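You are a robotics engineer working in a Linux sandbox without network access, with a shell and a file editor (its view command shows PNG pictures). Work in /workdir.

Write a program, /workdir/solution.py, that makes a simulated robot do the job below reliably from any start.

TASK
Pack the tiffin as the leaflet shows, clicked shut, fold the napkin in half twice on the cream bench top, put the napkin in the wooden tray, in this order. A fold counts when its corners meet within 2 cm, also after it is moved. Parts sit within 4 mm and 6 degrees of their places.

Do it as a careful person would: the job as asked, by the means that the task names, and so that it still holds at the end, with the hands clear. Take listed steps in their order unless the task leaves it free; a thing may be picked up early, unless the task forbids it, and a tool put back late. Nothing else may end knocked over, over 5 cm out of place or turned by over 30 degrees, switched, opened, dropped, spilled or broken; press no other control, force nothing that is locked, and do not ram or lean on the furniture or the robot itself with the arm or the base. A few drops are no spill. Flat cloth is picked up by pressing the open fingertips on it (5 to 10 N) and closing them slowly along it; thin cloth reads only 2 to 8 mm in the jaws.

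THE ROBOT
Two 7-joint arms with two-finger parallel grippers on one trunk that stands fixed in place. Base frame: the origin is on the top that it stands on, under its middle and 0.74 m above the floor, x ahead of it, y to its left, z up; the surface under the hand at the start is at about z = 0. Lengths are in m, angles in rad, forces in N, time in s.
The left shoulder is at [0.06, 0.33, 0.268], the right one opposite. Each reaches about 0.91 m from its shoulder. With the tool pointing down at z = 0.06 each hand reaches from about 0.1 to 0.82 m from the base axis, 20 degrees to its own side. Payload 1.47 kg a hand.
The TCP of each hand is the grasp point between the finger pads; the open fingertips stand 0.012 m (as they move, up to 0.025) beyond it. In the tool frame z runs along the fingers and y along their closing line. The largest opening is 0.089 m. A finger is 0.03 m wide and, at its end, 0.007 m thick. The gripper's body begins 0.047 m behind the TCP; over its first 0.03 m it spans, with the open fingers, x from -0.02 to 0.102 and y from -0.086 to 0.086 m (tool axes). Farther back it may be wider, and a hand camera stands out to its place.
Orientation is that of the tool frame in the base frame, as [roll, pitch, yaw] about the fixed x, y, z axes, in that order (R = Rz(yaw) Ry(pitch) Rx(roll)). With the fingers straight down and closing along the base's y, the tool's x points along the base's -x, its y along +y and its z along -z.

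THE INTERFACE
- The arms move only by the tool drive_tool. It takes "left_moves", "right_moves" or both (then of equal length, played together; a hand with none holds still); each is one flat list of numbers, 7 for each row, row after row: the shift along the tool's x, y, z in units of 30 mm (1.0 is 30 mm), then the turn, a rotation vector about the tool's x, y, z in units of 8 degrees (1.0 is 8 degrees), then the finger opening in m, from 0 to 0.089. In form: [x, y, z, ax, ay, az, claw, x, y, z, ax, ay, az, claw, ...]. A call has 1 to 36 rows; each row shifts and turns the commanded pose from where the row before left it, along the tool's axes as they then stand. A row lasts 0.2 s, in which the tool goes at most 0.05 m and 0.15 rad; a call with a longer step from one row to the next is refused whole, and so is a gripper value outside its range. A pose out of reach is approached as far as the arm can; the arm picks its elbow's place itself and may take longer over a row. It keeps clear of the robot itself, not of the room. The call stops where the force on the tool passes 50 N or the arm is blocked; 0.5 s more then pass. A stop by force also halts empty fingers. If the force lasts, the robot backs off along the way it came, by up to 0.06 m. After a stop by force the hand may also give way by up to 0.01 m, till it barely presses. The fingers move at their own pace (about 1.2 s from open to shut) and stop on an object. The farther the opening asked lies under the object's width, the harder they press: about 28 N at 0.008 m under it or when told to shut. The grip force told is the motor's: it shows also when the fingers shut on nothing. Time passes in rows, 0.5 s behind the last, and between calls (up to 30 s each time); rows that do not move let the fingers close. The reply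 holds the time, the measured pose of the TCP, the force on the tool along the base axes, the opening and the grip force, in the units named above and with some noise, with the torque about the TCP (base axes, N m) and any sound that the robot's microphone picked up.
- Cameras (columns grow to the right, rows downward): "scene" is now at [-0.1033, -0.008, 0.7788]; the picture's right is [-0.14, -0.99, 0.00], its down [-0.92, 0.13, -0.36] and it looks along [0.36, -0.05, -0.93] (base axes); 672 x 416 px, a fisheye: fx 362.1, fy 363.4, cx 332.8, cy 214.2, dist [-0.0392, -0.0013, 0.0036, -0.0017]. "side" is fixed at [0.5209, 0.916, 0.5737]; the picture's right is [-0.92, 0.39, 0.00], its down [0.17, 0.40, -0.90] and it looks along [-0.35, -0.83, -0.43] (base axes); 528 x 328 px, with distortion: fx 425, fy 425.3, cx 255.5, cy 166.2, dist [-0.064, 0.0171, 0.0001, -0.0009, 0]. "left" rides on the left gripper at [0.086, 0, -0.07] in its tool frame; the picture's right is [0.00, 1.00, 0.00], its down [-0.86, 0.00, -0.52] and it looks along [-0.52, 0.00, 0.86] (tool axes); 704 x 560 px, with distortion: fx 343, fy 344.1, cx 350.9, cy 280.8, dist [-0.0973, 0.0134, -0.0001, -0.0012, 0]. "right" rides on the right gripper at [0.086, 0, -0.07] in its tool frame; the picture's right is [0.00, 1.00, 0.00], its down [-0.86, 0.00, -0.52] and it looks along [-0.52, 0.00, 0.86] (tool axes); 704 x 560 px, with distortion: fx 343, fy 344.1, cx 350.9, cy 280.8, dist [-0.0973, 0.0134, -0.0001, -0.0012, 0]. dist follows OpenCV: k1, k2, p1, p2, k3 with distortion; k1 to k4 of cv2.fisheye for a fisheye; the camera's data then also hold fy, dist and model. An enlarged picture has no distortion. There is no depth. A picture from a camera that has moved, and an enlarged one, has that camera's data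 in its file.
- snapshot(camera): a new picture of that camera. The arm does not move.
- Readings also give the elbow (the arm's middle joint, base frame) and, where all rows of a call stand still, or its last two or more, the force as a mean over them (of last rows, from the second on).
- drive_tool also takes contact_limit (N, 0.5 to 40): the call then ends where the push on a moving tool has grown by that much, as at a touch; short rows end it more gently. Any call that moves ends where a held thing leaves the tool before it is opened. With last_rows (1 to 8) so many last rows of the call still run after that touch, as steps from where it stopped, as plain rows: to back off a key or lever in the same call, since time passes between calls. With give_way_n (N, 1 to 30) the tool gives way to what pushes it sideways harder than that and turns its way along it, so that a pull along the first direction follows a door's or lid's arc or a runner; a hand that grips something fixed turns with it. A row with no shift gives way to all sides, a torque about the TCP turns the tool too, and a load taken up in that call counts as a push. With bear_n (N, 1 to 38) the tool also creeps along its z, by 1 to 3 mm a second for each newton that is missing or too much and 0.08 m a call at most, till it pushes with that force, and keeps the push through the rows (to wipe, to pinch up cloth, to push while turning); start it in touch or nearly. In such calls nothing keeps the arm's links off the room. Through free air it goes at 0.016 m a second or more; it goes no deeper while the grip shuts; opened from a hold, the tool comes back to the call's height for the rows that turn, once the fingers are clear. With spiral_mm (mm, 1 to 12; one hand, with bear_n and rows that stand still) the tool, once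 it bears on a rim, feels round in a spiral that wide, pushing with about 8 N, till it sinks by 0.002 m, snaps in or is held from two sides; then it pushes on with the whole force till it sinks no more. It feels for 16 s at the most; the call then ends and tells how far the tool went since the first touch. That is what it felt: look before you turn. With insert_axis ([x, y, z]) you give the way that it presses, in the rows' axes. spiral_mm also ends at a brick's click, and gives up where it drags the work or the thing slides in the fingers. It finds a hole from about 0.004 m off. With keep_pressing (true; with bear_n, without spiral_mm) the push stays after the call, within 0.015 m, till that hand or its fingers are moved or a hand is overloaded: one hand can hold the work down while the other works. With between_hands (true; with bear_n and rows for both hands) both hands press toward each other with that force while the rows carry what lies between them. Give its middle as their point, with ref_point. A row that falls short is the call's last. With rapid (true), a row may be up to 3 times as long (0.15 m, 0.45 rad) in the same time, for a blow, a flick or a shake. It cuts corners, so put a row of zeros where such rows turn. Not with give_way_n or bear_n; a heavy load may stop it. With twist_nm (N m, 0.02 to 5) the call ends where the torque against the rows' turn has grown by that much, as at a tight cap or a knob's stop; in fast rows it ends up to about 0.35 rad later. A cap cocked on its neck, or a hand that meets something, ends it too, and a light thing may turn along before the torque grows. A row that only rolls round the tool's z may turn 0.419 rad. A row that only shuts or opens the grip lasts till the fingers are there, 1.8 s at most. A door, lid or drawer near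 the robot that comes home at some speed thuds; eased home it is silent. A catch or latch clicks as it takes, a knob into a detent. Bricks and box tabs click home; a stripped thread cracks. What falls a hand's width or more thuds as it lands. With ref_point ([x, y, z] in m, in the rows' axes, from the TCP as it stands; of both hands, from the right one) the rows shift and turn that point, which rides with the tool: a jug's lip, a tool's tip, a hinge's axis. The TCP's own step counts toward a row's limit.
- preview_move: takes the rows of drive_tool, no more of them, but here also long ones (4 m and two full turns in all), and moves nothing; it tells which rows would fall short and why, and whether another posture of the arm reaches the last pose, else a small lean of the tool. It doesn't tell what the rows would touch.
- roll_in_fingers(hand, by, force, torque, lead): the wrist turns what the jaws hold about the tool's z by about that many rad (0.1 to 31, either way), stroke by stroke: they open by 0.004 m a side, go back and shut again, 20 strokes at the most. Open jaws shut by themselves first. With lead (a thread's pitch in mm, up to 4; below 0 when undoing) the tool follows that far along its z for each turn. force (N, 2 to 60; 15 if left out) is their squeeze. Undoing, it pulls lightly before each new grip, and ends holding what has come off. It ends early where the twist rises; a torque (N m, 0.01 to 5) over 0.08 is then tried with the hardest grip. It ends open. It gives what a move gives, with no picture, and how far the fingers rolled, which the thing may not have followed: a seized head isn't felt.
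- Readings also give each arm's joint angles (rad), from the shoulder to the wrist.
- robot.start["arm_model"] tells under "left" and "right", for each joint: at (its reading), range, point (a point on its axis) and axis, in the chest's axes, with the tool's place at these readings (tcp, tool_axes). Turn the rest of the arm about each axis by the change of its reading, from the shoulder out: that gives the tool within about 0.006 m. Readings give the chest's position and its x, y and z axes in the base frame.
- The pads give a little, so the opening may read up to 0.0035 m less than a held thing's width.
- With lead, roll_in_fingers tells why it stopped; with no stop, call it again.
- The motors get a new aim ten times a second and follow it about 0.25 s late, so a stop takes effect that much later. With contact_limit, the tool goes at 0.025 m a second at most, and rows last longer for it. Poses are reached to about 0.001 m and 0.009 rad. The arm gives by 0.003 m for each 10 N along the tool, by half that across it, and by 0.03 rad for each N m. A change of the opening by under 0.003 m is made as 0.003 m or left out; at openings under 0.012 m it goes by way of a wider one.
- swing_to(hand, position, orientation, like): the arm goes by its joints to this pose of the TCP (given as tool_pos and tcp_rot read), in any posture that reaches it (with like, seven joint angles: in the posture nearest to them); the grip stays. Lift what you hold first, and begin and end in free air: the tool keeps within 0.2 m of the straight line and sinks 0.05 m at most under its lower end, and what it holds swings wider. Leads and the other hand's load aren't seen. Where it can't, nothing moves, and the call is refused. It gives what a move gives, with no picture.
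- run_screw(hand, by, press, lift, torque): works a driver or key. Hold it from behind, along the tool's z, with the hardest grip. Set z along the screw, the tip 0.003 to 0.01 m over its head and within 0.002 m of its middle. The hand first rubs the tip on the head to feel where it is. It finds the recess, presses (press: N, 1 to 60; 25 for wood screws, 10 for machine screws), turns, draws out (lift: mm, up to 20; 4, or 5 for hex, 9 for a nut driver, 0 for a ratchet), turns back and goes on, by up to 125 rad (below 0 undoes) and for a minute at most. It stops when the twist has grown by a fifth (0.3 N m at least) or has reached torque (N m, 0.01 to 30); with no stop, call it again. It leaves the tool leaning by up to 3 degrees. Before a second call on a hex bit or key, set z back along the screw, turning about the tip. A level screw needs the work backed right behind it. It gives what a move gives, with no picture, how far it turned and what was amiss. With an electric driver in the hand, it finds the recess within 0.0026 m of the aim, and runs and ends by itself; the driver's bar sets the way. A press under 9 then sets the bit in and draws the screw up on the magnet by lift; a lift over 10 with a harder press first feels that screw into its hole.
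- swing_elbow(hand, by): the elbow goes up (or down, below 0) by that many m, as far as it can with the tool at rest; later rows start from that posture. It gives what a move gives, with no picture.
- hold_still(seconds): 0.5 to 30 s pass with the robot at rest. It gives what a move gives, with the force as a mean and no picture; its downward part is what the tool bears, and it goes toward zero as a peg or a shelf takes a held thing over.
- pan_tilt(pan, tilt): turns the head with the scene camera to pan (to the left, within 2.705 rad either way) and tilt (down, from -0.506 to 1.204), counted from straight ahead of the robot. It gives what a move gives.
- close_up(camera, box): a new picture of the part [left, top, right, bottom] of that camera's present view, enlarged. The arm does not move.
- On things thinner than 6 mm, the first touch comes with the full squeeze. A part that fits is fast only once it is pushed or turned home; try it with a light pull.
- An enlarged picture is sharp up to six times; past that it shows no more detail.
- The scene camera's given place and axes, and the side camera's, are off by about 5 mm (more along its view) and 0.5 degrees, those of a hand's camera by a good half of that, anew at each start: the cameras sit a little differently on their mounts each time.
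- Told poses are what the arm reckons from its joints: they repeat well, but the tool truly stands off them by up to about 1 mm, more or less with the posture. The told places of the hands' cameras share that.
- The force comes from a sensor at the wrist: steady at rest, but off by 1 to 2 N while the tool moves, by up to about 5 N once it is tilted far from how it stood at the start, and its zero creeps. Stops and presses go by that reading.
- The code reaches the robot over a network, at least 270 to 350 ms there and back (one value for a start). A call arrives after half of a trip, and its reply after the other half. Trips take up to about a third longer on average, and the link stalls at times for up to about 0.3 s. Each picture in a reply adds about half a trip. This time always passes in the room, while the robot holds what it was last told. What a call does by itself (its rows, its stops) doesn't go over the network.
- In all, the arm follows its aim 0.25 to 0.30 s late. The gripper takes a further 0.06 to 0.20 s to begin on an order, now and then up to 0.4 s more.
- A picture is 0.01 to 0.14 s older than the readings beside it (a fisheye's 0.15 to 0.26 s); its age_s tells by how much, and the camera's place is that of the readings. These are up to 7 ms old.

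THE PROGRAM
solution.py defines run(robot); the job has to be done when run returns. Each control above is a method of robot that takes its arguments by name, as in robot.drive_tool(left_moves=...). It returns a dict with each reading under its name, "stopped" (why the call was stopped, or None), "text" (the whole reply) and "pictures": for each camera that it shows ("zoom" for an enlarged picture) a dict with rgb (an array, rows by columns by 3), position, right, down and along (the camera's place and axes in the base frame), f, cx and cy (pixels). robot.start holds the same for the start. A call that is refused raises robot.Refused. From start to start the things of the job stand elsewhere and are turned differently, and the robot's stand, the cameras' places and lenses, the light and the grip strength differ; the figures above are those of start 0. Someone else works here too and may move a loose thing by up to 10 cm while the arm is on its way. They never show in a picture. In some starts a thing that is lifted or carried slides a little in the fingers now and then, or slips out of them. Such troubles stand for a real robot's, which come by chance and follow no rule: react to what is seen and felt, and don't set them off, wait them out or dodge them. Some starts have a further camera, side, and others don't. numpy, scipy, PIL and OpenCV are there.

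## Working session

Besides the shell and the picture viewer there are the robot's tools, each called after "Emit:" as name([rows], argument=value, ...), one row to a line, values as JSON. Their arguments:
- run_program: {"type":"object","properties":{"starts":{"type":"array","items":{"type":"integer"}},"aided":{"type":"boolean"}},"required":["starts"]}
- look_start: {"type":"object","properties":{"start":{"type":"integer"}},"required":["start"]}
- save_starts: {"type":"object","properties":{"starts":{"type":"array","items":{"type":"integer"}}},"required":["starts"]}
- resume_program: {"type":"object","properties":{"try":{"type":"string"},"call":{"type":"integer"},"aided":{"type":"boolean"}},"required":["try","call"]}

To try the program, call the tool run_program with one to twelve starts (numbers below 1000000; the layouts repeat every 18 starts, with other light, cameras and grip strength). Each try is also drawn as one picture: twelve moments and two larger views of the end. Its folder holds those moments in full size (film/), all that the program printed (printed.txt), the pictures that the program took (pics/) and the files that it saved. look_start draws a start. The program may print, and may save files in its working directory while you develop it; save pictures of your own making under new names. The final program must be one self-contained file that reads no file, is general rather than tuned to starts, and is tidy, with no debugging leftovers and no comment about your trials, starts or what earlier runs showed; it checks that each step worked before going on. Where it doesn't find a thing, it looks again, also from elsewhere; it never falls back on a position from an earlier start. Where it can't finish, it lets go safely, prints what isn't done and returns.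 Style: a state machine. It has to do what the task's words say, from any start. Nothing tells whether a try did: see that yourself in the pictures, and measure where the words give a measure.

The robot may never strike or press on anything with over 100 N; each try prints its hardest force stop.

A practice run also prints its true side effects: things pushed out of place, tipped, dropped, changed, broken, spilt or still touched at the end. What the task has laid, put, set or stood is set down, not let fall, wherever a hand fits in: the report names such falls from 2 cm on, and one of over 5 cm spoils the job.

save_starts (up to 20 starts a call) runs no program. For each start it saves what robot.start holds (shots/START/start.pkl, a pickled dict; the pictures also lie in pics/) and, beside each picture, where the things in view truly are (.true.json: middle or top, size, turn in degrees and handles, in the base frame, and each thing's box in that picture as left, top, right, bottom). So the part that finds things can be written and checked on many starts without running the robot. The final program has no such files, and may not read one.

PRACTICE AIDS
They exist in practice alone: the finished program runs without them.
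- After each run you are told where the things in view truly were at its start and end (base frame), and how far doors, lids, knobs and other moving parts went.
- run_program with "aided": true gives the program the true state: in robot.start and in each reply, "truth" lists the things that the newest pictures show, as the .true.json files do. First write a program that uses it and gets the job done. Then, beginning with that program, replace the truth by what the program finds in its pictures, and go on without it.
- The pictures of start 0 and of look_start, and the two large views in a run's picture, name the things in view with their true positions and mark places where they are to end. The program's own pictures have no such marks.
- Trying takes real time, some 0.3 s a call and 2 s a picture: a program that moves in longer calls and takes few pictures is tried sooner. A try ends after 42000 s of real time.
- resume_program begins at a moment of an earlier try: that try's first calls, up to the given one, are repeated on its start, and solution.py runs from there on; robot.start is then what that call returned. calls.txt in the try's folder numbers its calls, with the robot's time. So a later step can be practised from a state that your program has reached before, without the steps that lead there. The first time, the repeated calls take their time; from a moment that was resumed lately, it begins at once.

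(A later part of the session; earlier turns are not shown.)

```bash
cd /workdir; cat src/42_things.py src/55_pack.py
```

```text
# ------------------------------------------------------ the tiffin's parts
# Each has its outline, patches of colour and balls in its own frame, and knows where to guess it in pictures.

@dataclass
class Hold:
    """Ways to hold a part: tool poses in its frame with their merits, and what the jaws read on it."""
    grasps: np.ndarray
    merits: np.ndarray
    width: float
    slack: float = 0.018
    entry: tuple = (0, 0, 0)    # how far from its place on the part the hand comes down


@dataclass(eq=False)
class Part:
    """A round part: its size and colours, where its foot belongs in the carrier, and how it is held."""
    name: str
    radius: float
    height: float
    wall: str
    top: str
    seat: np.ndarray
    tips: np.ndarray    # the middle of the fingertips that hold it
    width: float        # what the jaws read on it
    base: str = None    # the part that it is lined up with, if not the carrier
    spread = STANDING
    loose = (0.003, 0.003, 0.001, 0.03, 0.03, 1e-5)
    symmetry, beside = ROUND, None

    @property
    def is_lid(self):
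        return self.name.endswith('lid')

    clicks = is_lid

    @property
    def balls(self):
        size = min(self.height / 2, 0.008)
        around = (self.radius - size) * towards(np.linspace(0, 2 * np.pi, int(3 * self.radius / size)))
        layers = [around + z * Z for z in np.linspace(size, self.height - size, int(self.height / size / 1.5))]
        core = min(self.height / 2, self.radius)
        return np.vstack([balls_at(np.vstack(layers), size), [0, 0, core, core]])

    def tubes(self, frame):
        hollow = self.radius - 0.003 if self.tips[1] else -1
        return [tube(apply(frame, self.height * Z), self.radius, hollow)]

    def shape(self, eye):
        if self.is_lid:
            return can(eye, self.radius, 0 * Z, self.height, 0.0014)
        if self.name != 'cover':
            return can(eye, self.radius, 0.0016 * Z, self.height - 0.0016)
        return np.vstack([circle(self.radius, 0.006 * Z), can(eye, self.width / 2, 0.02 * Z, 0.006)])

    def patches(self, eye):
        around = towards(heading(eye) + np.linspace(-0.6, 0.6, 7))
        wall = np.vstack([self.radius * around + share * self.height * Z for share in (0.4, 0.65)])
        top = self.height * Z + self.radius * np.vstack([share * around for share in (-0.2, 0.2, 0.6)])
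        shows_wall = self.wall and norm(eye[:2]) - self.radius > 0.2 * eye[2]
        return [(top, self.top), (wall, self.wall)][:1 + bool(shows_wall)]

    def guesses(self, views, room, low, high):
        rim = BOARD_TOP / 2 + (0.006 if self.name == 'cover' else self.height)
        middles = distinct([middle for view in views for middle in find_circles(view, low, high, rim, [self.radius], 7)])
        return [shift(room.on_ground(middle)) for middle in middles]

    def hold(self):
        """A tin by its rim, the others across their middle."""
        sides, pitches = ((0, np.pi), (0,)) if self.tips[1] else ((0,), (0, -10, 10, -20))
        yaw, side, pitch = choices(ROUND, sides, np.array(pitches) * DEG)
        grasps = turn(Z, yaw) @ shift(self.tips) @ pointing(side, pitch)
        return Hold(by_tips(grasps, self.width), -0.03 * abs(pitch), self.width)


class Handle:
    """The origin lies in the middle of the bar's underside; x runs along the bar and z into the loop."""
    name, seat, base, is_lid, clicks = 'handle', POST_SHOULDER * Z, None, False, True
    spread, loose = (0.005, 0.005, 0.002, 0.06, 0.06, 0.05), (0.003, 0.003, 0.003, 0.08, 0.05, 0.05)
    symmetry, beside = np.array([0, np.pi]), None
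    bend = towards(np.linspace(0, np.pi / 2, 5))[:, :2] * 0.01 + (LOOP_HALF - 0.01, LOOP_TOP - 0.01)
    half = np.vstack([(LOOP_HALF, 0.018), (LOOP_HALF, 0.022), bend, np.c_[[0.02, 0.014, 0.008, 0.003], [LOOP_TOP] * 4]])
    loop = np.insert(np.vstack([half, half[::-1] * [-1, 1]]), 1, 0, axis=1)
    balls = np.vstack([balls_at(vector(np.linspace(-0.053, 0.053, 12), 0, BAR_HALF[2]), 0.009),
                       balls_at(loop, LOOP_RADIUS)])

    def tubes(self, frame):
        return [tube(ball[:3] + ball[3] * Z, ball[3], height=0.03)
                for ball in moved_balls(frame, self.balls[[0, 2, 4, 7, 9, 11, 13, 16, 19, 22, 25, 28, 31]])]

    def shape(self, eye):
        return np.vstack([block(eye, BAR_HALF[2] * Z, BAR_HALF), rod(eye, self.loop, LOOP_RADIUS)])

    def patches(self, eye):
        return [(self.balls[:12, :3], 'black'), (self.loop, 'black')]

    def guesses(self, views, room, low, high):
        """Lying or standing, also with one end on the board."""
        def pattern(x, y):
            beyond = np.maximum(abs(x) - BAR_HALF[0], abs(y) - 0.007)
            return np.where(beyond < 0, 1.0, -1.0) * ((beyond < 0) | (beyond > 0.012))

        for view in views:
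            for _, bar in find_pattern(*colour_map(view, 'black', low, high, 0.014, 0.002), pattern, 0.085,
                                       np.arange(0, 180, 5) * DEG, 2):
                for frame, posture, aside in product((bar, bar @ turn(Z, np.pi)), (LYING, np.eye(4)), (0, 0.01)):
                    ends = np.array([room.on_ground(apply(frame, (end * BAR_HALF[0], aside, 0))) for end in (-1, 1)])
                    slope = turn(Y, (ends[0, 2] - ends[1, 2]) / (2 * BAR_HALF[0]))
                    yield upright(ends.mean(0), yaw_of(frame)) @ slope @ posture

    def hold(self):
        """Standing, by the top of its loop, with the fingertips just over the bar."""
        grasps = shift(0.013 * Z) @ pointing(self.symmetry)
        return Hold(by_tips(grasps, 2 * LOOP_RADIUS), np.zeros(2), 2 * LOOP_RADIUS, 0.022)

    def by_end(self):
        """Lying, by one end of its bar."""
        end, side, lean = choices((1, -1), (0, np.pi), np.arange(-45, 46, 15) * DEG)
        tips = vector(end * 0.056, 0.0095 * abs(np.sin(lean)) - 0.0045, BAR_HALF[2])
        grasps = shift(tips) @ turn(X, -np.pi / 2) @ pointing(side, lean)
        return Hold(by_tips(grasps, 2 * BAR_HALF[2]), -0.015 * abs(lean), 2 * BAR_HALF[2], 0.016)

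    def by_legs(self):
        """Lying, across both legs of its loop, with the camera on the loop's side."""
        pitch, width = np.array([90, 84]) * DEG, 2 * (LOOP_HALF + LOOP_RADIUS)
        grasps = shift(0.028 * Z) @ pointing(-np.pi / 2, pitch) @ shift(0.004 * Z)
        return Hold(by_tips(grasps, width), np.array([0, -0.005]), width, OPEN - width, 0.005 * Z)


class Tiffin(Handle):
    """The closed tiffin, known and held by its handle."""
    name = 'carrier'

    def tubes(self, frame):
        return super().tubes(frame) + [tube(place_of(frame), 0.058)]


class Spoon:
    """The origin is the end of the stem; z runs to the bowl and x into its dome."""
    name, seat, base, is_lid, clicks = 'spoon', SLOT + 0.004 * Z, None, False, False
    spread, loose = (0.005, 0.005, 0.0003, 0.01, 0.01, 0.2), (0.003, 0.003, 0.001, 0.05, 0.05, 0.05)
    symmetry, beside = np.array([np.pi]), vector(-0.04, 0, 0.05)
    balls = np.vstack([balls_at(np.outer(np.arange(0.006, 0.08, 0.01), Z), 0.006), [0, 0, BOWL[2], 0.0135]])

    def tubes(self, frame):
        return [tube(apply(frame, 0.032 * Z), 0.015), tube(apply(frame, BOWL + 0.014 * Z), 0.014)]

    def shape(self, eye):
        rise, angles = np.linspace(0.036, 0.078, 15), np.linspace(0, 2 * np.pi, 33)
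        ray = unit((eye - BOWL) / BOWL_SIZE)
        aside = unit(np.cross(ray, Z))
        contour = BOWL_SIZE * (np.outer(np.cos(angles), aside) + np.outer(np.sin(angles), np.cross(ray, aside)))
        dome = lines(BOWL + contour, np.gradient(contour, axis=0))[contour[:, 0] > 0]
        rim = BOWL_SIZE * vector(0, np.cos(angles), np.sin(angles))
        rim = lines(BOWL + rim, np.gradient(rim, axis=0))[(eye[0] < 0) | (rim @ ray > 0)]
        stem = [lines(vector(-0.0011 * side * np.sign(eye[0] * eye[1]), side * (0.0065 - 0.019 * rise), rise), Z)
                for side in (1, -1)]
        return np.vstack([dome, rim, *stem])

    def patches(self, eye):
        return [(BOWL + 0.004 * np.array([X, X + Y, X - Y, X + Z, X - Z]), 'steel')]

    def hold(self):
        """By the flats of its stem, from the side."""
        yaw, pitch = choices((np.pi / 2, -np.pi / 2), np.array([55, 45, 65]) * DEG)
        grasps = shift(0.057 * Z) @ pointing(yaw, pitch) @ shift(0.009 * Z)
        return Hold(by_tips(grasps, 0), -0.01 * abs(pitch - 55 * DEG), 0.002, 0.016)


def tin(colour, top, level):
    return Part(colour + ' tin', TIN_RADIUS, 0.04, colour, top, (0.005 + level * TIN_PITCH) * Z,
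                vector(0, 0.0405, 0.025), 0.006)


HANDLE, TIFFIN, SPOON = Handle(), Tiffin(), Spoon()
PARTS = [tin('yellow', 'yellow', 0), tin('green', 'pale', 1), tin('red', 'pale', 2),
         Part('salt pot', 0.018, 0.036, 'blue', 'pale', SALT_RING + 0.004 * Z, 0.02 * Z, 0.036),
         Part('pickle pot', 0.018, 0.025, None, 'red', 0.081 * Z, 0.011 * Z, 0.0345, 'red tin'),
         Part('salt lid', 0.021, 0.013, None, 'blue', SALT_RING + 0.031 * Z, 0.003 * Z, 0.0416, 'salt pot'),
         Part('pickle lid', 0.021, 0.013, None, 'orange', 0.097 * Z, 0.003 * Z, 0.0416, 'pickle pot'),
         Part('cover', 0.043, 0.026, None, 'pale', 0.113 * Z, 0.016 * Z, 0.0192), HANDLE, SPOON]
NAMED = {part.name: part for part in PARTS}


# ------------------------------------------------------ packing the tiffin

SPOON_LEAN = 9 * DEG
RELEASE = 0.005    # how much the fingers open to let go; there is little room for them inside a tin


def backed(frame, distance):
    return frame @ shift(-distance * Z)


def withdrawn(frame):
    """Straight up from this tool pose, or back along the fingers where they lie flatter."""
    return np.where(frame[..., 2:3, 2:3] < -0.9, raised(frame, 0.05), backed(frame, 0.05))


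@dataclass
class Errand:
    """A part to be brought to one of some poses: swung to a place beside that pose, or else carried level."""
    part: object
    hold: Hold
    goals: np.ndarray
    beside: np.ndarray = None
    height: float = None    # at which it is carried, if not over everything

    @property
    def level(self):
        return self.beside is None


class Packer:
    """Picks the parts up and seats them."""

    def __init__(self, mover, eyes, scout):
        self.mover, self.eyes, self.scout, self.room = mover, eyes, scout, mover.room
        self.held = None
        self.tried, self.clicked = {}, set()

    def overhead(self, frames, height=None):
        """The poses raised to this height, or else till they clear everything on the bench."""
        height = height or max(some[2] for tubes in self.room.tubes.values() for some in tubes) + 0.025
        return raised(frames, height - frames[..., 2, 3])

    def lifted(self, errand, place):
        return self.overhead(place, errand.height) if errand.level else raised(place, 0.05)

    def approach(self, errand, goals):
        """The part's last poses on the way to the goals."""
        if errand.level:
            return [self.overhead(goals, errand.height), goals]
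        return [goals @ shift(errand.beside), goals @ shift(errand.beside * Z), goals]

    def plan(self, errand, clearance=0.0):
        """The arm, the grasp and the posture to begin in; None if there is no way."""
        hold, place, ignore = errand.hold, self.scout.places[errand.part.name], [errand.part.name]
        picks, puts = place @ hold.grasps, errand.goals[:, None] @ hold.grasps
        opened = moved_balls(place @ shift(hold.entry) @ hold.grasps, hand_balls(hold.width + hold.slack))
        gaps = [self.room.gap(opened, ignore) * self.room.off_board(opened),
                self.room.gap(moved_balls(puts, hand_balls(hold.width + RELEASE)), ignore)]
        merits = hold.merits + sum(np.where(gap > 0, np.minimum(gap, 0.012), -np.inf) for gap in gaps)
        merits = merits - 0.002 * abs(wrap(yaw_of(puts) - yaw_of(picks))) - 0.0005 * abs(yaw_of(picks))
        ranked = np.argsort(-merits, axis=None)[:np.isfinite(merits).sum()]
        for first in range(0, min(len(ranked), 1500), 300):
            goal, grasp = np.divmod(ranked[first:first + 300], len(picks))
            ways = [[backed(picks[grasp], 0.08), picks[grasp], self.lifted(errand, place) @ hold.grasps[grasp]],
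                    [frames @ hold.grasps[grasp] for frames in self.approach(errand, errand.goals[goal])]
                    + [withdrawn(puts[goal, grasp])]]
            choice = self.mover.choose([sum(ways, [])] if errand.level else ways, hold.width + RELEASE,
                                       merits[goal, grasp], ignore, clearance)
            if choice:
                return choice[0], hold.grasps[grasp[choice[1]]], choice[2]
        return None

    def take(self, errand, plan=None):
        """Picks the part up in a way that suits the errand. Gives the arm."""
        mover, scout, part, width = self.mover, self.scout, errand.part, errand.hold.width
        plan = plan or self.plan(errand)
        if not plan:
            errand.hold.slack = 0.007
            plan = self.plan(errand)
        if not plan:
            raise Setback(f'the hands find no way to move the {part.name}')
        arm, grasp, posture = plan
        self.note('plan', arm.name, round(yaw_of(scout.places[part.name] @ grasp) / DEG), np.round(posture, 1))
        mover.rest(mover.other(arm))
        mover.travel(arm, backed(scout.places[part.name] @ grasp, 0.08), posture)
        mover.grip(arm, width + errand.hold.slack)
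        mover.go(arm, backed(scout.confirm(arm, part) @ grasp, 0.04), step=0.02)
        place = scout.confirm(arm, part)
        entry = place @ shift(errand.hold.entry) @ grasp
        mover.go(arm, backed(entry, 0.04))
        mover.feel(arm, entry, 5, 0.004)
        if apart(arm.pose, entry) > 0.005:
            self.note('met', mm(place_of(inverse(entry) @ arm.pose)), np.round(arm.force, 1), mm(place_of(grasp))); self.eyes.look(arm.name)
            raise Setback(f'the fingers met something on the way to the {part.name}')
        if any(errand.hold.entry):
            mover.go(arm, shift(place_of(place @ grasp - entry)) @ arm.aim, step=0.002)
        mover.grip(arm, max(width - 0.009, 0))
        self.note('grip', arm.width, np.round(1000 * (place_of(arm.pose) - place_of(place @ grasp)), 1), np.round(arm.force, 1))
        if not max(width - 0.004, 0.001) < arm.width < width + 0.003:
            raise Setback(f'the fingers did not get the {part.name}')
        self.grasp(arm, part, place)
        scout.forget(part)
        mover.lift(arm, 0.02 if errand.level else 0.05, step=0.008)
        return arm

    def grasp(self, arm, part, frame):
        self.held = inverse(arm.pose) @ frame
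        arm.load = moved_balls(self.held, part.balls)

    def measure_held(self, arm, part):
        """Sees how the part sits in the fingers now."""
        frame = arm.pose @ self.held
        view = self.scout.picture_of(arm, part, frame)
        sighting, merit = best_fit([view], [Sighting(part.shape, frame, part.loose, held=True)], 0.004, step=0.001)
        self.note('held', np.round(1000 * (place_of(sighting.pose) - place_of(frame)), 1), np.round(spin_of(sighting.pose @ inverse(frame)) / DEG, 1), round(float(merit), 2))
        if merit > 0.3:
            self.grasp(arm, part, sighting.pose)

    def skim(self, arm, goal, least=None):
        """Carries the part straight to the tool's goal, and no higher than the things on the bench call for."""
        loose = [self.room.tubes[part.name][0][2] for part in PARTS[:8] if part.name in self.scout.places]
        least = least or max(loose, default=0.02) + 0.01
        ends = np.array([arm.aim, goal]) @ self.held
        way = np.array(in_pieces([self.overhead(ends, least) @ inverse(self.held)], 0.02, 0.12)[0])
        rises, balls = np.arange(0, 0.2, 0.01), np.vstack([hand_balls(arm.width), arm.load])
        needed = ((self.room.gap(moved_balls(raised(way[:, None], rises), balls)) < 0.012) * (rises + 0.01)).max(1)
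        needed[-1] = ends[1, 2, 3] - least
        steps = np.arange(len(way))
        heights = (needed - 0.03 * np.maximum(abs(steps[:, None] - steps) - 1, 0)).max(1)
        self.note('skim', mm(least), mm(heights))
        self.mover.go(arm, *raised(way, heights), goal, step=0.025)

    def carry(self, arm, errand):
        """Brings the held part near the first goal that the arm can follow down. Gives its number."""
        mover, width = self.mover, arm.width + RELEASE
        way = [frames @ inverse(self.held) for frames in self.approach(errand, errand.goals)]
        start = self.lifted(errand, arm.aim @ self.held) @ inverse(self.held) if errand.level else arm.aim
        laden = errand.level or mover.plan(arm, [start, way[0]], width, posture=arm.joints)[0] > 0
        load, arm.load = arm.load, arm.load[:0]
        gaps, postures = mover.plan(arm, [start] + way, width, posture=arm.joints)[0] * laden, None
        if not (errand.level or (gaps > 0).any()):
            gaps, postures = mover.plan(arm, way, width)
        arm.load = load
        merits = np.minimum(gaps, 0.012) - 0.002 * abs(wrap(yaw_of(way[0]) - yaw_of(arm.aim)))
        best = best_of(gaps, merits, f'the arm cannot bring the {errand.part.name} there')
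        self.note('carry', errand.level, postures is None)
        if errand.level:
            self.skim(arm, way[0][best], errand.height)
        elif postures is None:
            mover.go(arm, way[0][best], step=0.025)
        else:
            mover.travel(arm, way[0][best], postures[best])
        return best

    def let_go(self, arm):
        self.mover.grip(arm, min(max(arm.width + RELEASE, 0.012), OPEN))
        arm.load, self.held = arm.load[:0], None
        self.mover.go(arm, withdrawn(arm.aim), step=0.012)

    def set_down(self, errand, plan=None):
        """Moves the part to one of the errand's goals on the board. Gives that pose."""
        arm = self.take(errand, plan)
        goal = errand.goals[self.carry(arm, errand)]
        self.measure_held(arm, errand.part)
        self.mover.go(arm, raised(goal, 0.015) @ inverse(self.held), step=0.015)
        self.mover.feel(arm, raised(goal, -0.004) @ inverse(self.held), 3)
        self.note('down', mm(place_of(arm.pose @ self.held) - place_of(goal)))
        self.let_go(arm)
        return goal

    def on_board(self, yaws):
        x, y, yaw = choices((0.05, 0.1, 0), (-0.05, 0.03), yaws)
        return self.room.board @ upright(vector(x, y, BOARD_TOP), yaw)

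    def stand_handle(self):
        """Sets the lying handle on the board so steeply that it tips onto its bar, or first where that can be done."""
        scout, start = self.scout, self.scout.places['handle']
        steep = self.on_board(ROUND[::2]) @ shift(0.004 * Z) @ turn(X, 25 * DEG)
        stand = Errand(HANDLE, HANDLE.by_legs(), steep, vector(0, 0.02, 0.04))
        errand, plan = stand, self.plan(stand)
        for site in self.on_board(np.array([90, 60, 120, 30, 150, 0, 180]) * DEG) @ LYING:
            if plan:
                break
            scout.record(HANDLE, site)
            suits = self.plan(stand, 0.002)
            scout.record(HANDLE, start)
            errand = Errand(HANDLE, HANDLE.by_end(), site[None], 0.04 * Y)
            plan = suits and self.plan(errand)
        scout.search([HANDLE], place_of(self.set_down(errand, plan)))

    def seats(self, part):
        middle = part.seat.copy()
        if part.base in self.scout.seated:
            middle[:2] = self.scout.seated[part.base][:2, 3]
        return upright(middle, part.symmetry)

    def errand(self, part):
        return Errand(part, part.hold(), self.scout.carrier @ self.seats(part), part.beside)

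    def line_up(self, arm, part):
        """Brings the held part over its seat, as both are seen now. Gives the seat."""
        mover, scout = self.mover, self.scout
        for _ in range(3):
            errand = self.errand(part)
            seat = self.tried[part.name] = self.seats(part)[self.carry(arm, errand)]
            if errand.level:
                mover.go(arm, arm.aim @ shift(-0.04 * X))
            if scout.check_carrier(arm):
                scout.sight_slot(arm) if part is SPOON else self.measure_held(arm, part)
                way = self.approach(errand, scout.carrier @ seat)[:-1]
                mover.go(arm, *[frame @ inverse(self.held) for frame in way], step=0.015)
                return seat
            mover.lift(arm, 0.1)
            scout.seek_carrier([self.eyes.look(arm.name)], *(place_of(scout.carrier) + side for side in (-0.2, 0.2)))
        raise Setback('the carrier is not to be seen')

    def sight_base(self, arm, part, goal):
        """The part's goal, set right by a close look at what it goes on."""
        base = NAMED[part.base]
        guess = raised(goal, base.seat[2] - part.seat[2])
        self.mover.go(arm, raised(goal, 0.035 if part.is_lid else 0.06) @ inverse(self.held), step=0.015)
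        frame = self.scout.match(base, [self.scout.picture_of(arm, base, guess)], [guess], 0.006)
        self.measure_held(arm, part)
        self.note('confirm', base, frame, self.scout.last, None if frame is None else np.round(1000 * (place_of(frame) - place_of(goal)), 1))
        return goal if frame is None else shift((place_of(frame) - place_of(goal))[:2]) @ goal

    def lower(self, arm, part, goal):
        """Lowers the tool to the goal, and feels for the fit if the part lands on a rim. Tells whether it got there."""
        mover = self.mover
        off = lambda: np.round(1000 * (place_of(arm.pose) - place_of(goal)), 1)
        over = 0.014
        if not mover.feel(arm, raised(goal, over), 6, 0.005):
            self.note('hover', off())
            mover.line_up(arm, goal)
            mover.feel(arm, raised(arm.aim, -over - 0.004), 4)
        self.note('touch', off(), np.round(arm.force, 1), mover.heard)
        if arm.pose[2, 3] > goal[2, 3] + over + 0.005:
            raise Setback(f'the {part.name} met something on its way down')
        for search in ({}, {'spiral_mm': 3}, {'spiral_mm': 6}):
            if arm.pose[2, 3] > goal[2, 3] + 0.0025:
                mover.rows({arm: [(arm.aim, arm.opening)] * 5}, bear_n=5, insert_axis=(-arm.aim[2, :3]).tolist(), **search)
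                self.note('borne', search, off(), np.round(arm.force, 1), mover.heard)
        if arm.pose[2, 3] > goal[2, 3] + 0.004:
            return False
        if part.is_lid and norm(place_of(arm.pose - goal)[:2]) > 0.0015:
            mover.go(arm, raised(goal, 0.002), step=0.001)
            self.note('centred', off())
        return True

    def thread(self, arm, seat):
        """Slides one corner of the leaning spoon into the slot, and the rest after it. Tells whether it went in."""
        mover, lean = self.mover, np.sign((seat @ inverse(self.held))[:3, 2] @ seat[:3, 1]) * -SPOON_LEAN

        def tool(across, along, height, share=1.0):
            offset = vector(across, along * np.sign(lean), height)
            return seat @ shift(offset) @ turn(X, share * lean) @ inverse(self.held)

        mouth = SLOT_TOP - SPOON.seat[2]
        off = lambda: (np.round(1000 * place_of(inverse(seat) @ arm.pose @ self.held), 1), np.round(arm.force, 1))
        for reach in (0.002, 0.0035):
            mover.go(arm, tool(-reach, 0.0025, mouth + 0.013), step=0.01)
            mover.line_up(arm, arm.aim)
            mover.feel(arm, shift(-0.017 * Z) @ arm.aim, 2.5, 0.0015)
            self.note('touch', *off(), round(np.arccos(-arm.pose[2, 2]) / DEG))
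            start, first = arm.aim, tool(-reach, 0.0025, 0)
            sweep = [(-reach, 0.0025)] * 3 + [(across, 0.0025) for across in np.linspace(-reach, reach + 0.0015, 11)]
            sweep += [(reach + 0.0005, along) for along in np.linspace(0.0025, -0.002, 8)]
            mover.rows({arm: [(shift(place_of(tool(*point, 0) - first)) @ start, arm.opening) for point in sweep]},
                       bear_n=3, insert_axis=(-arm.aim[2, :3]).tolist())
            self.note('swept', *off())
            tip = place_of(inverse(seat) @ arm.aim @ self.held)
            mover.go(arm, tool(tip[0], 0, tip[2], 0), step=0.002)
            self.note('upright', *off())
            mover.feel(arm, shift(-(tip[2] + 0.002) * Z) @ arm.aim, 6, 0.003)
            self.note('in', *off())
            if (inverse(seat) @ arm.pose @ self.held)[2, 3] < 0.016:
                return True
            mover.lift(arm, 0.02, step=0.005)
        return False

    def touch_top(self, arm, lid, frame):
        """Sets the lowest edge of the fingertips on the middle of the lid."""
        self.mover.grip(arm, 0.014)
        edge = shift(np.clip(arm.aim[2, 0] / 10, -0.006, 0.006) * X)
        top = by_tips(shift(apply(frame, lid.height * Z)) @ turn_of(arm.aim) @ edge, 0.014)
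        self.mover.go(arm, raised(top, 0.008), step=0.015)
        self.mover.line_up(arm, top)
        self.mover.feel(arm, raised(arm.aim, -0.013), 3)
        self.note('top', np.round(1000 * (place_of(arm.pose) - place_of(top)), 1))

    def clear_off(self, arm):
        """Raises the empty hand, whose fingertips may have borne on something."""
        with suppress(Slipped):
            self.mover.lift(arm, 0.01, step=0.005)
        self.mover.lift(arm, max(self.overhead(arm.aim)[2, 3] - arm.aim[2, 3], 0.005))

    def centre_pickle(self, arm, lid):
        """Slides the pickle pot, which stands loose, to the middle by the fingertips on its lid."""
        for _ in range(3):
            frame, step = self.scout.pickle_astray(arm)
            self.note('astray', np.round(1000 * step, 1))
            if norm(step) < self.LIMIT:
                return
            self.touch_top(arm, lid, frame)
            slide = [(shift(share * step) @ arm.aim, arm.opening) for share in (0, 0, 0, 0, 0.25, 0.5, 0.75, 1, 1, 1)]
            self.mover.rows({arm: slide}, bear_n=4, insert_axis=(-arm.aim[2, :3]).tolist())
            self.clear_off(arm)
    LIMIT = 0.0008

    def pack(self, part):
        """Takes the part to its seat, and sees that it sits there."""
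        mover, scout = self.mover, self.scout
        if part.name in self.tried and (part.name not in scout.places or part.name in self.clicked):
            scout.find_carrier_again(mover.left)
            if scout.check_seat(mover.left, part, self.tried[part.name], part.name in self.clicked or not part.clicks):
                return
            if part.name in self.clicked:
                raise Setback(f'the {part.name} clicked, but is not seen in its place')
        if part.name not in scout.places:
            scout.find_spoon() if part is SPOON else scout.search([part])
        for _ in range(4):
            if part is HANDLE and scout.places[part.name][2, 2] < 0.9:
                self.stand_handle()
        arm = self.take(self.errand(part))
        seat = self.line_up(arm, part)
        goal = self.sight_base(arm, part, scout.carrier @ seat) if part.base else scout.carrier @ seat
        home = self.thread(arm, goal) if part is SPOON else self.lower(arm, part, goal @ inverse(self.held))
        if part is HANDLE:
            home = mover.push(arm)
        goal = arm.pose @ self.held
        self.let_go(arm)
        if home and part.is_lid:
            self.touch_top(arm, part, goal)
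            home = mover.push(arm)
        if home and part.clicks:
            self.clicked.add(part.name)
        self.clear_off(arm)
        if home and part.name == 'pickle lid':
            self.centre_pickle(arm, part)
        if not scout.check_seat(arm, part, seat, home):
            raise Setback(f'the {part.name} does not sit in its place')

    def park(self):
        """Carries the tiffin to the board, turned so that a hand can put the spoon in."""
        scout, start, seat = self.scout, self.scout.carrier, self.scout.seated['handle']
        x, y, yaw = choices((0.07, 0.02), (0.04, -0.01), ROUND)
        sites = self.room.board @ upright(vector(x, y, BOARD_TOP), yaw)
        turns = [abs(wrap(yaw_of(sites) - yaw)) for yaw in (yaw_of(scout.places['spoon']) + np.pi, yaw_of(start))]
        for site in sites[np.argsort(turns[0] + 0.3 * turns[1] - 15 * (x + y))]:
            scout.record_carrier(site)
            suits = self.plan(self.errand(SPOON), 0.002)
            scout.record_carrier(start)
            scout.record(TIFFIN, start @ seat)
            errand = Errand(TIFFIN, TIFFIN.hold(), site[None] @ seat, height=POST_SHOULDER + 0.03)
            plan = suits and self.plan(errand)
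            if plan:
                self.note('site', mm(place_of(site)), round(yaw_of(site) / DEG))
                return scout.record_carrier(self.set_down(errand, plan) @ inverse(seat))
        raise Setback('the hands find no way to move the tiffin')
```

```bash
cd /workdir; cat src/50_scout.py src/35_eyes.py src/40_find.py
```

```text
# ------------------------------------------------- keeping track of things

class Scout:
    """Finds the things, remembers where they are and tells the room about them."""

    def __init__(self, mover, eyes):
        self.mover, self.eyes, self.room = mover, eyes, mover.room
        self.carrier = None
        self.places, self.seated = {}, {}

    def record(self, part, frame):
        self.places[part.name], self.room.tubes[part.name] = frame, part.tubes(frame)

    def forget(self, part):
        self.places.pop(part.name, None)
        self.room.tubes.pop(part.name, None)

    def record_carrier(self, frame):
        own = [(0.008 * Z, 0.058), (SALT_RING + 0.012 * Z, 0.023), (SLOT + SLOT_TOP * Z, 0.012)]
        own += [(post + POST_TOP * Z, POST_RADIUS) for post in POSTS]
        self.carrier, self.room.tubes['carrier'] = frame, [tube(apply(frame, top), radius) for top, radius in own]
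        for name, seat in self.seated.items():
            self.room.tubes['carrier'] += NAMED[name].tubes(frame @ seat)

    def stack(self):
        return max((part.seat[2] + part.height for part in PARTS[:3] if part.name in self.seated), default=0.0)

    def outline(self, eye):
        """The carrier's outline as it is packed by now."""
        shown = [NAMED[name] for name in ('salt lid', 'handle') if name in self.seated]
        return np.vstack([carrier_shape(eye, self.stack(), HANDLE not in shown)]
                         + [part.shape(eye - part.seat) + [*part.seat, 0, 0, 0, 0] for part in shown])

    def survey(self, attempt):
        """Finds the board, the tray, the leaflet and the carrier; each attempt looks from elsewhere."""
        mover, room, aside = self.mover, self.room, 0.06 * attempt * (-1) ** attempt
        if not attempt:
            mover.drive({arm: [raised(arm.aim, 0.1)] for arm in mover.arms})
        mover.rest(mover.right)
        mover.travel(mover.left, shift(abs(aside) * (Z * 0.3 - X)) @ REST['left'])
        mover.call('pan_tilt', pan=2 * aside, tilt=1.1)
        views = [self.eyes.look(camera) for camera in ('scene', 'left', 'right')]
        found = {'board': find_slab(views, board_shape, 'board', BOARD_HALF, BOARD_TOP),
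                 'tray': find_slab(views, tray_shape, 'wood', (TRAY_HALF, TRAY_HALF), TRAY_TOP),
                 'leaflet': find_leaflet(views)}
        self.note('survey', [round(float(merit), 2) for _, merit in found.values()])
        for name, (sighting, merit) in found.items():
            if merit < 0.2:
                raise Setback(f'the {name} is not to be seen')
            fit(views[1:], [sighting], 0.005)
            setattr(room, name, sighting.pose)
        room.front = apply(room.leaflet, LEAFLET_LENGTH * np.sin(LEAFLET_LEAN) * X)[0] + 0.02
        room.right = min(-0.44, room.tray[1, 3] - 0.18)
        self.seek_carrier(views, (0.1, room.tray[1, 3]), (room.leaflet[0, 3], room.board[1, 3]))

    def seek_carrier(self, views, low, high):
        sighting, merit = find_carrier(views, self.room, self.outline, self.stack(), low, high)
        self.note('carrier', round(float(merit), 2))
        if merit < (0.2 if len(views) > 1 else 0.3):
            raise Setback('the carrier is not to be seen')
        self.record_carrier(sighting.pose)

    def sight_carrier(self):
        return Sighting(self.outline, self.carrier, STANDING)

    def find_carrier_again(self, arm):
        """Looks for the carrier far around its last place, and then closely."""
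        middle = place_of(self.carrier)
        for reach, distance in ((0.17, 0.4), (0.03, 0.3)):
            view = self.eyes.look_at(arm, middle + 0.04 * Z, reach + 0.09, distance, yaw=yaw_of(arm.pose) + 0.7)
            self.seek_carrier([view], middle - reach - 0.07, middle + reach + 0.07)
            middle = place_of(self.carrier)

    def calibrate(self, arm, yaws):
        """Learns how the hand's camera sits on its mount, from pictures of the carrier from several sides."""
        views = [self.eyes.look_at(arm, place_of(self.carrier) + 0.05 * Z, 0.11, distance, lean * DEG, yaw * DEG)
                 for yaw, distance, lean in zip(yaws, (0.26, 0.33, 0.26), (25, 8, 25))]
        alone = [best_fit([view], [self.sight_carrier()], 0.016)[0] for view in views]
        effects = np.vstack([np.c_[np.eye(2), -view.carrier[:2, :2]] for view in views])
        rough = np.linalg.lstsq(effects, np.ravel([one.pose[:2, 3] for one in alone]), rcond=0.05)[0]
        sighting, mount = alone[1], self.eyes.mounts[arm.name] + [*rough[2:], 0, 0, 0, 0]
        sighting.pose[:2, 3] = rough[:2]
        for reach in (0.004, 0.0025):
            mount = fit(views, [sighting], reach, mount)
        self.note('mount', mm(rough[2:]), mm(mount), [round(float(sighting.score([view])), 2) for view in views])
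        if min(sighting.score([view]) for view in views) < 0.4:
            raise Setback('the pictures of the carrier do not agree')
        self.eyes.mounts[arm.name] = mount
        self.record_carrier(sighting.pose)

    def match(self, part, views, frames, reach, spread=None, coloured=0.15):
        """The part's pose near one of these, if the pictures show it there."""
        def colours(guess):
            return colour_share(views, guess.pose, part.patches)

        guesses = [Sighting(part.shape, frame, spread or part.spread) for frame in frames]
        sighting, merit = best_fit(views, guesses, reach, colours, max(0.001, reach / 8))
        self.last = sighting and (round(float(merit - colours(sighting)), 2), round(float(colours(sighting)), 2))
        if sighting and colours(sighting) > coloured and merit - colours(sighting) > 0.42:
            return sighting.pose
        return None

    def search(self, parts, first=None):
        """Looks for these loose parts from ever more places, around the given point first."""
        arm, views = self.mover.left, []
        board, carrier = place_of(self.room.board), place_of(self.carrier)
        first = board - 0.05 * X if first is None else first
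        stations = [(first, -70), (first, 20), (first, 90), (carrier, 60),
                    (carrier, -60), (board * [0.5, 1, 1], 0), (carrier * [0.5, 1, 1], 0), (board + 0.12 * Y, -120)]
        for i, (point, yaw) in enumerate(stations):
            self.eyes.aim(arm, point, 0.4, 18 * DEG, yaw * DEG)
            views.append(self.eyes.look(arm.name))
            low, high = np.maximum(point - 0.33, BENCH[0]), np.minimum(point + 0.33, BENCH[1])
            for part in parts if i >= 2 else ():
                if part.name not in self.places:
                    frames = [frame for frame in part.guesses(views[-3:], self.room, low, high)
                              if self.room.free_top(place_of(frame), ['board', 'tray']) > 0.004]
                    frame = self.match(part, views[-3:], frames, 0.01, coloured=0.55)
                    self.note('find', part, frame, self.last)
                    if frame is not None:
                        self.record(part, frame)
            if all(part.name in self.places for part in parts):
                return
        raise Setback(f'the {next(part.name for part in parts if part.name not in self.places)} is not to be seen')

    def find_spoon(self):
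        """Looks for the spoon in the holder, which stands in one of two corners of the board."""
        for aside, side in product((130, 60, 200), (0, np.pi)):
            holder = self.room.board @ turn(Z, side) @ shift(HOLDER)
            frames = [holder @ turn(Z, yaw) for yaw in (0, np.pi)]
            self.room.tubes['spoon'] = SPOON.tubes(holder)
            view = self.eyes.look_at(self.mover.left, apply(holder, 0.06 * Z), 0.07, 0.25, 35 * DEG,
                                     yaw_of(holder) + aside * DEG)
            frame = self.match(SPOON, [view], frames, 0.014)
            self.note('find', SPOON, frame, self.last)
            if frame is not None:
                return self.record(SPOON, frame)
        raise Setback('the spoon is not to be seen')

    def picture_of(self, arm, part, frame):
        balls = moved_balls(frame, part.balls)
        middle = balls[:, :3].mean(0)
        return self.eyes.close_up(arm.name, middle, (norm(balls[:, :3] - middle) + balls[:, 3]).max() + 0.02)

    def confirm(self, arm, part):
        """Makes sure that the part still stands where it was seen, and measures it anew."""
        old = self.places[part.name]
        frame = self.match(part, [self.picture_of(arm, part, old)], [old], 0.008)
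        self.note('confirm', part, frame, self.last)
        if frame is None:
            self.forget(part)
            raise Setback(f'the {part.name} is no longer where it was')
        self.record(part, frame)
        return frame

    def check_carrier(self, arm):
        """Measures the carrier anew. Tells whether it still stands about where it did."""
        view = self.eyes.close_up(arm.name, place_of(self.carrier) + 0.06 * Z, 0.115)
        sighting, merit = best_fit([view], [self.sight_carrier()], 0.006)
        self.note('check', sighting.pose, round(float(merit), 2))
        if merit > 0.35:
            self.record_carrier(sighting.pose)
        return merit > 0.35

    def sight_slot(self, arm):
        """Sets the carrier's place right by a close look at the spoon's slot."""
        view = self.eyes.close_up(arm.name, apply(self.carrier, SLOT + SLOT_TOP * Z), 0.025)
        sighting, merit = best_fit([view], [Sighting(slot_shape, self.carrier, STANDING[:5] + (1e-5,))], 0.003, step=0.0005)
        self.note('check', sighting.pose, round(float(merit), 2), np.round(1000 * place_of(sighting.pose - self.carrier), 1))
        if merit > 0.45:
            self.record_carrier(sighting.pose)

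    def pickle_astray(self, arm):
        """The pickle lid's pose, and the step from there to the middle of the red tin and the carrier."""
        self.check_carrier(arm)
        parts = NAMED['red tin'], NAMED['pickle lid']
        homes = [self.carrier @ shift(part.seat) for part in parts]
        view = self.picture_of(arm, parts[0], homes[0])
        red, lid = (self.match(part, [view], [home], 0.008) for part, home in zip(parts, homes))
        self.note('confirm', parts[0], red, self.last); self.note('confirm', parts[1], lid, self.last)
        if red is None or lid is None:
            raise Setback('the pickle pot is not to be seen in the red tin')
        return lid, place_of(0.7 * red + 0.3 * homes[0] - lid) * [1, 1, 0]

    def check_seat(self, arm, part, seat, felt):
        """Tells whether the part is seen in this seat, and was felt to go home. If it is only near, that is noted."""
        self.forget(part)
        if part is SPOON:
            self.eyes.aim(arm, apply(self.carrier, SLOT + 0.06 * Z), 0.27, 35 * DEG, yaw_of(self.carrier))
        if not self.check_carrier(arm):
            self.find_carrier_again(arm)
        home = self.carrier @ seat
        frame = self.match(part, [self.picture_of(arm, part, home)], [home], 0.008, STANDING if part is HANDLE else part.loose)
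        self.note('seat', part, frame, self.last, None if frame is None else mm(place_of(inverse(home) @ frame)))
        if frame is None:
            return False
        astray = apart(frame, self.carrier @ shift(part.seat))
        if not felt or astray > (0.006 if part is HANDLE else 0.004) or frame[2, 2] < np.cos(6 * DEG):
            self.seated.pop(part.base if part.is_lid else None, None)
            self.record_carrier(self.carrier)
            self.record(part, frame)
            return False
        self.seated[part.name] = inverse(self.carrier) @ frame
        self.record_carrier(self.carrier)
        return True

def bench_colour(view):
    """The colour of the brighter, nearly colourless half of the picture."""
    colours = view.rgb[::4, ::4].reshape(-1, 3).astype(float)
    colours = colours[colours.min(1) > 0.6 * colours.max(1)]
    return np.median(colours[colours.sum(1) >= np.median(colours.sum(1))], axis=0)


class Eyes:
    """Takes pictures, and knows how each camera sits on its mount and tints what it sees."""

    def __init__(self, mover):
        self.mover = mover
        self.mounts = {name: np.zeros(6) for name in ('left', 'right', 'scene')}
        self.whites = {}
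        self.plain = {name: self.view(name, mover.robot.start['pictures'][name]) for name in ('left', 'right')}

    def carrier(self, camera):
        return {'left': self.mover.left.pose, 'right': self.mover.right.pose, 'scene': np.eye(4)}[camera]

    def view(self, camera, picture):
        arms = self.mover.left, self.mover.right
        cover = [MAST[:3]] + [arm.body()[:-len(arm.load) or None] for arm in arms]
        load = np.vstack([moved_balls(arm.pose, arm.load) for arm in arms])
        view = View(picture, self.carrier(camera), self.mounts[camera], np.vstack(cover), load)
        view.white = self.whites.setdefault(camera, bench_colour(view))
        return view

    def look(self, camera):
        self.plain[camera] = self.view(camera, self.mover.call('snapshot', camera=camera)['pictures'][camera])
        return self.plain[camera]

    def close_up(self, camera, point, radius):
        """An enlarged picture of the ball around this point."""
        plain = self.plain[camera]
        point = apply(plain.carrier @ inverse(self.carrier(camera)), point)
        size = np.array(plain.rgb.shape[1::-1])
        half = np.clip(radius * plain.scale(point), 45, size.min() / 2 - 1)
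        middle = np.clip(plain.project(point), half, size - half)
        box = [int(value) for value in (*(middle - half), *(middle + half))]
        return self.view(camera, self.mover.call('close_up', camera=camera, box=box)['pictures']['zoom'])

    def aim(self, arm, point, distance=0.3, lean=10 * DEG, yaw=None):
        """Brings the hand's camera over the point, and the other arm out of the way."""
        self.mover.rest(self.mover.other(arm))
        yaw = yaw_of(arm.pose) if yaw is None else yaw
        farther, aside = choices((0, 0.06, 0.12), np.arange(-180, 180, 20) * DEG)
        goals = viewing(point, yaw + aside, distance + farther, lean)
        gaps, postures = self.mover.plan(arm, [goals], arm.opening)
        ranked = np.argsort(0.01 * abs(aside) + 0.2 * farther - np.minimum(gaps, 0.02))
        for best in ranked[gaps[ranked] > 0][:12:3]:
            with suppress(Setback):
                return self.mover.travel(arm, goals[best], postures[best])
        raise Setback('the camera cannot get there')

    def look_at(self, arm, point, radius, *manner, **more):
        self.aim(arm, point, *manner, **more)
        return self.close_up(arm.name, point, radius)


# ---------------------------------------------------------- finding things

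BENCH = vector(0.02, -0.75), vector(0.7, 0.75)
ROUND = np.arange(-180, 180, 15) * DEG


def best_fit(views, guesses, reach, merit=lambda sighting: 0.0, step=0.0012, keep=4):
    """Slides each guess to where it fits, refines the likeliest, and gives the best with its merit."""
    merits = np.array([guess.scan(views, reach, step) + merit(guess) for guess in guesses])
    likely = [guesses[i] for i in np.argsort(-merits)[:keep]]
    for guess in likely:
        fit(views, [guess], 2.5 * step)
    return max(((guess, guess.score(views) + merit(guess)) for guess in likely), key=lambda found: found[1],
               default=(None, 0.0))


def colour_map(view, name, low, high, height, pitch):
    """A grid, and on it 1 where the picture has this colour, 0 where not and 0.4 where it shows nothing."""
    grid = level_grid(low, high, height, pitch)
    image, seen = view.flattened(grid)
    return np.where(seen, has_colour(image, view.white, name), 0.4), grid


def colour_share(views, frame, patches):
    """The share of a thing's patches, given in its own frame for each eye, that shows the right colour."""
    shares = []
    for view in views:
        for points, colour in patches(apply(inverse(frame), view.eye)):
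            points = apply(frame, points)
            hits = has_colour(view.colours(points), view.white, colour)[view.sees(points)]
            shares += [min(1.0, 1.4 * hits.mean())] if len(hits) else []
    return np.mean(shares or 0.0)


def distinct(points):
    return [point for i, point in enumerate(points) if all(norm(point - other) > 0.008 for other in points[:i])]


def find_slab(views, shape, colour, half, height):
    """The board or the tray: a rectangle of one colour."""
    def pattern(x, y):
        beyond = np.maximum(abs(x) - half[0], abs(y) - half[1])
        return np.where(beyond < 0, 1.0, -1.0) * (abs(beyond) < 0.03)

    face = [(level_grid(-np.array(half), half, height, 0.01).reshape(-1, 3), colour)]
    guesses = [Sighting(shape, raised(frame, -height)) for view in views
               for _, frame in find_pattern(*colour_map(view, colour, *BENCH, height, 0.005), pattern, 0.26,
                                            np.arange(-90, 90, 4) * DEG)]
    return best_fit(views, guesses, 0.012, lambda guess: colour_share(views, guess.pose, lambda eye: face) - 1, 0.003)


def find_leaflet(views):
    guesses = []
    for view, yaw in product(views, np.arange(-24, 25, 4) * DEG):
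        guesses.append(Sighting(leaflet_shape, upright((0.5, 0), yaw)))
        shifts = level_grid((-0.14, -0.4), (0.14, 0.4), 0, 0.006).reshape(-1, 3)
        guesses[-1].pose = shift(shifts[guesses[-1].scores([view], shifts, 0.003).argmax()]) @ guesses[-1].pose
    return best_fit(views, guesses, 0.009, step=0.003)


def find_carrier(views, room, shape, stack, low, high):
    rings = (stack, [TIN_RADIUS]) if stack else (0.006, [0.058, 0.045, 0.0405])
    middles = distinct([middle for view in views for middle in find_circles(view, low, high, *rings, 25)
                        if room.free_top(middle, ['carrier', 'board'][:1 + bool(stack)]) > 0.02])
    guesses = [Sighting(shape, upright(room.on_ground(middle), yaw), STANDING)
               for middle, yaw in product(middles[:12], np.arange(0, 360, 10) * DEG)]
    return best_fit(views, guesses, 0.006, step=0.002)
```

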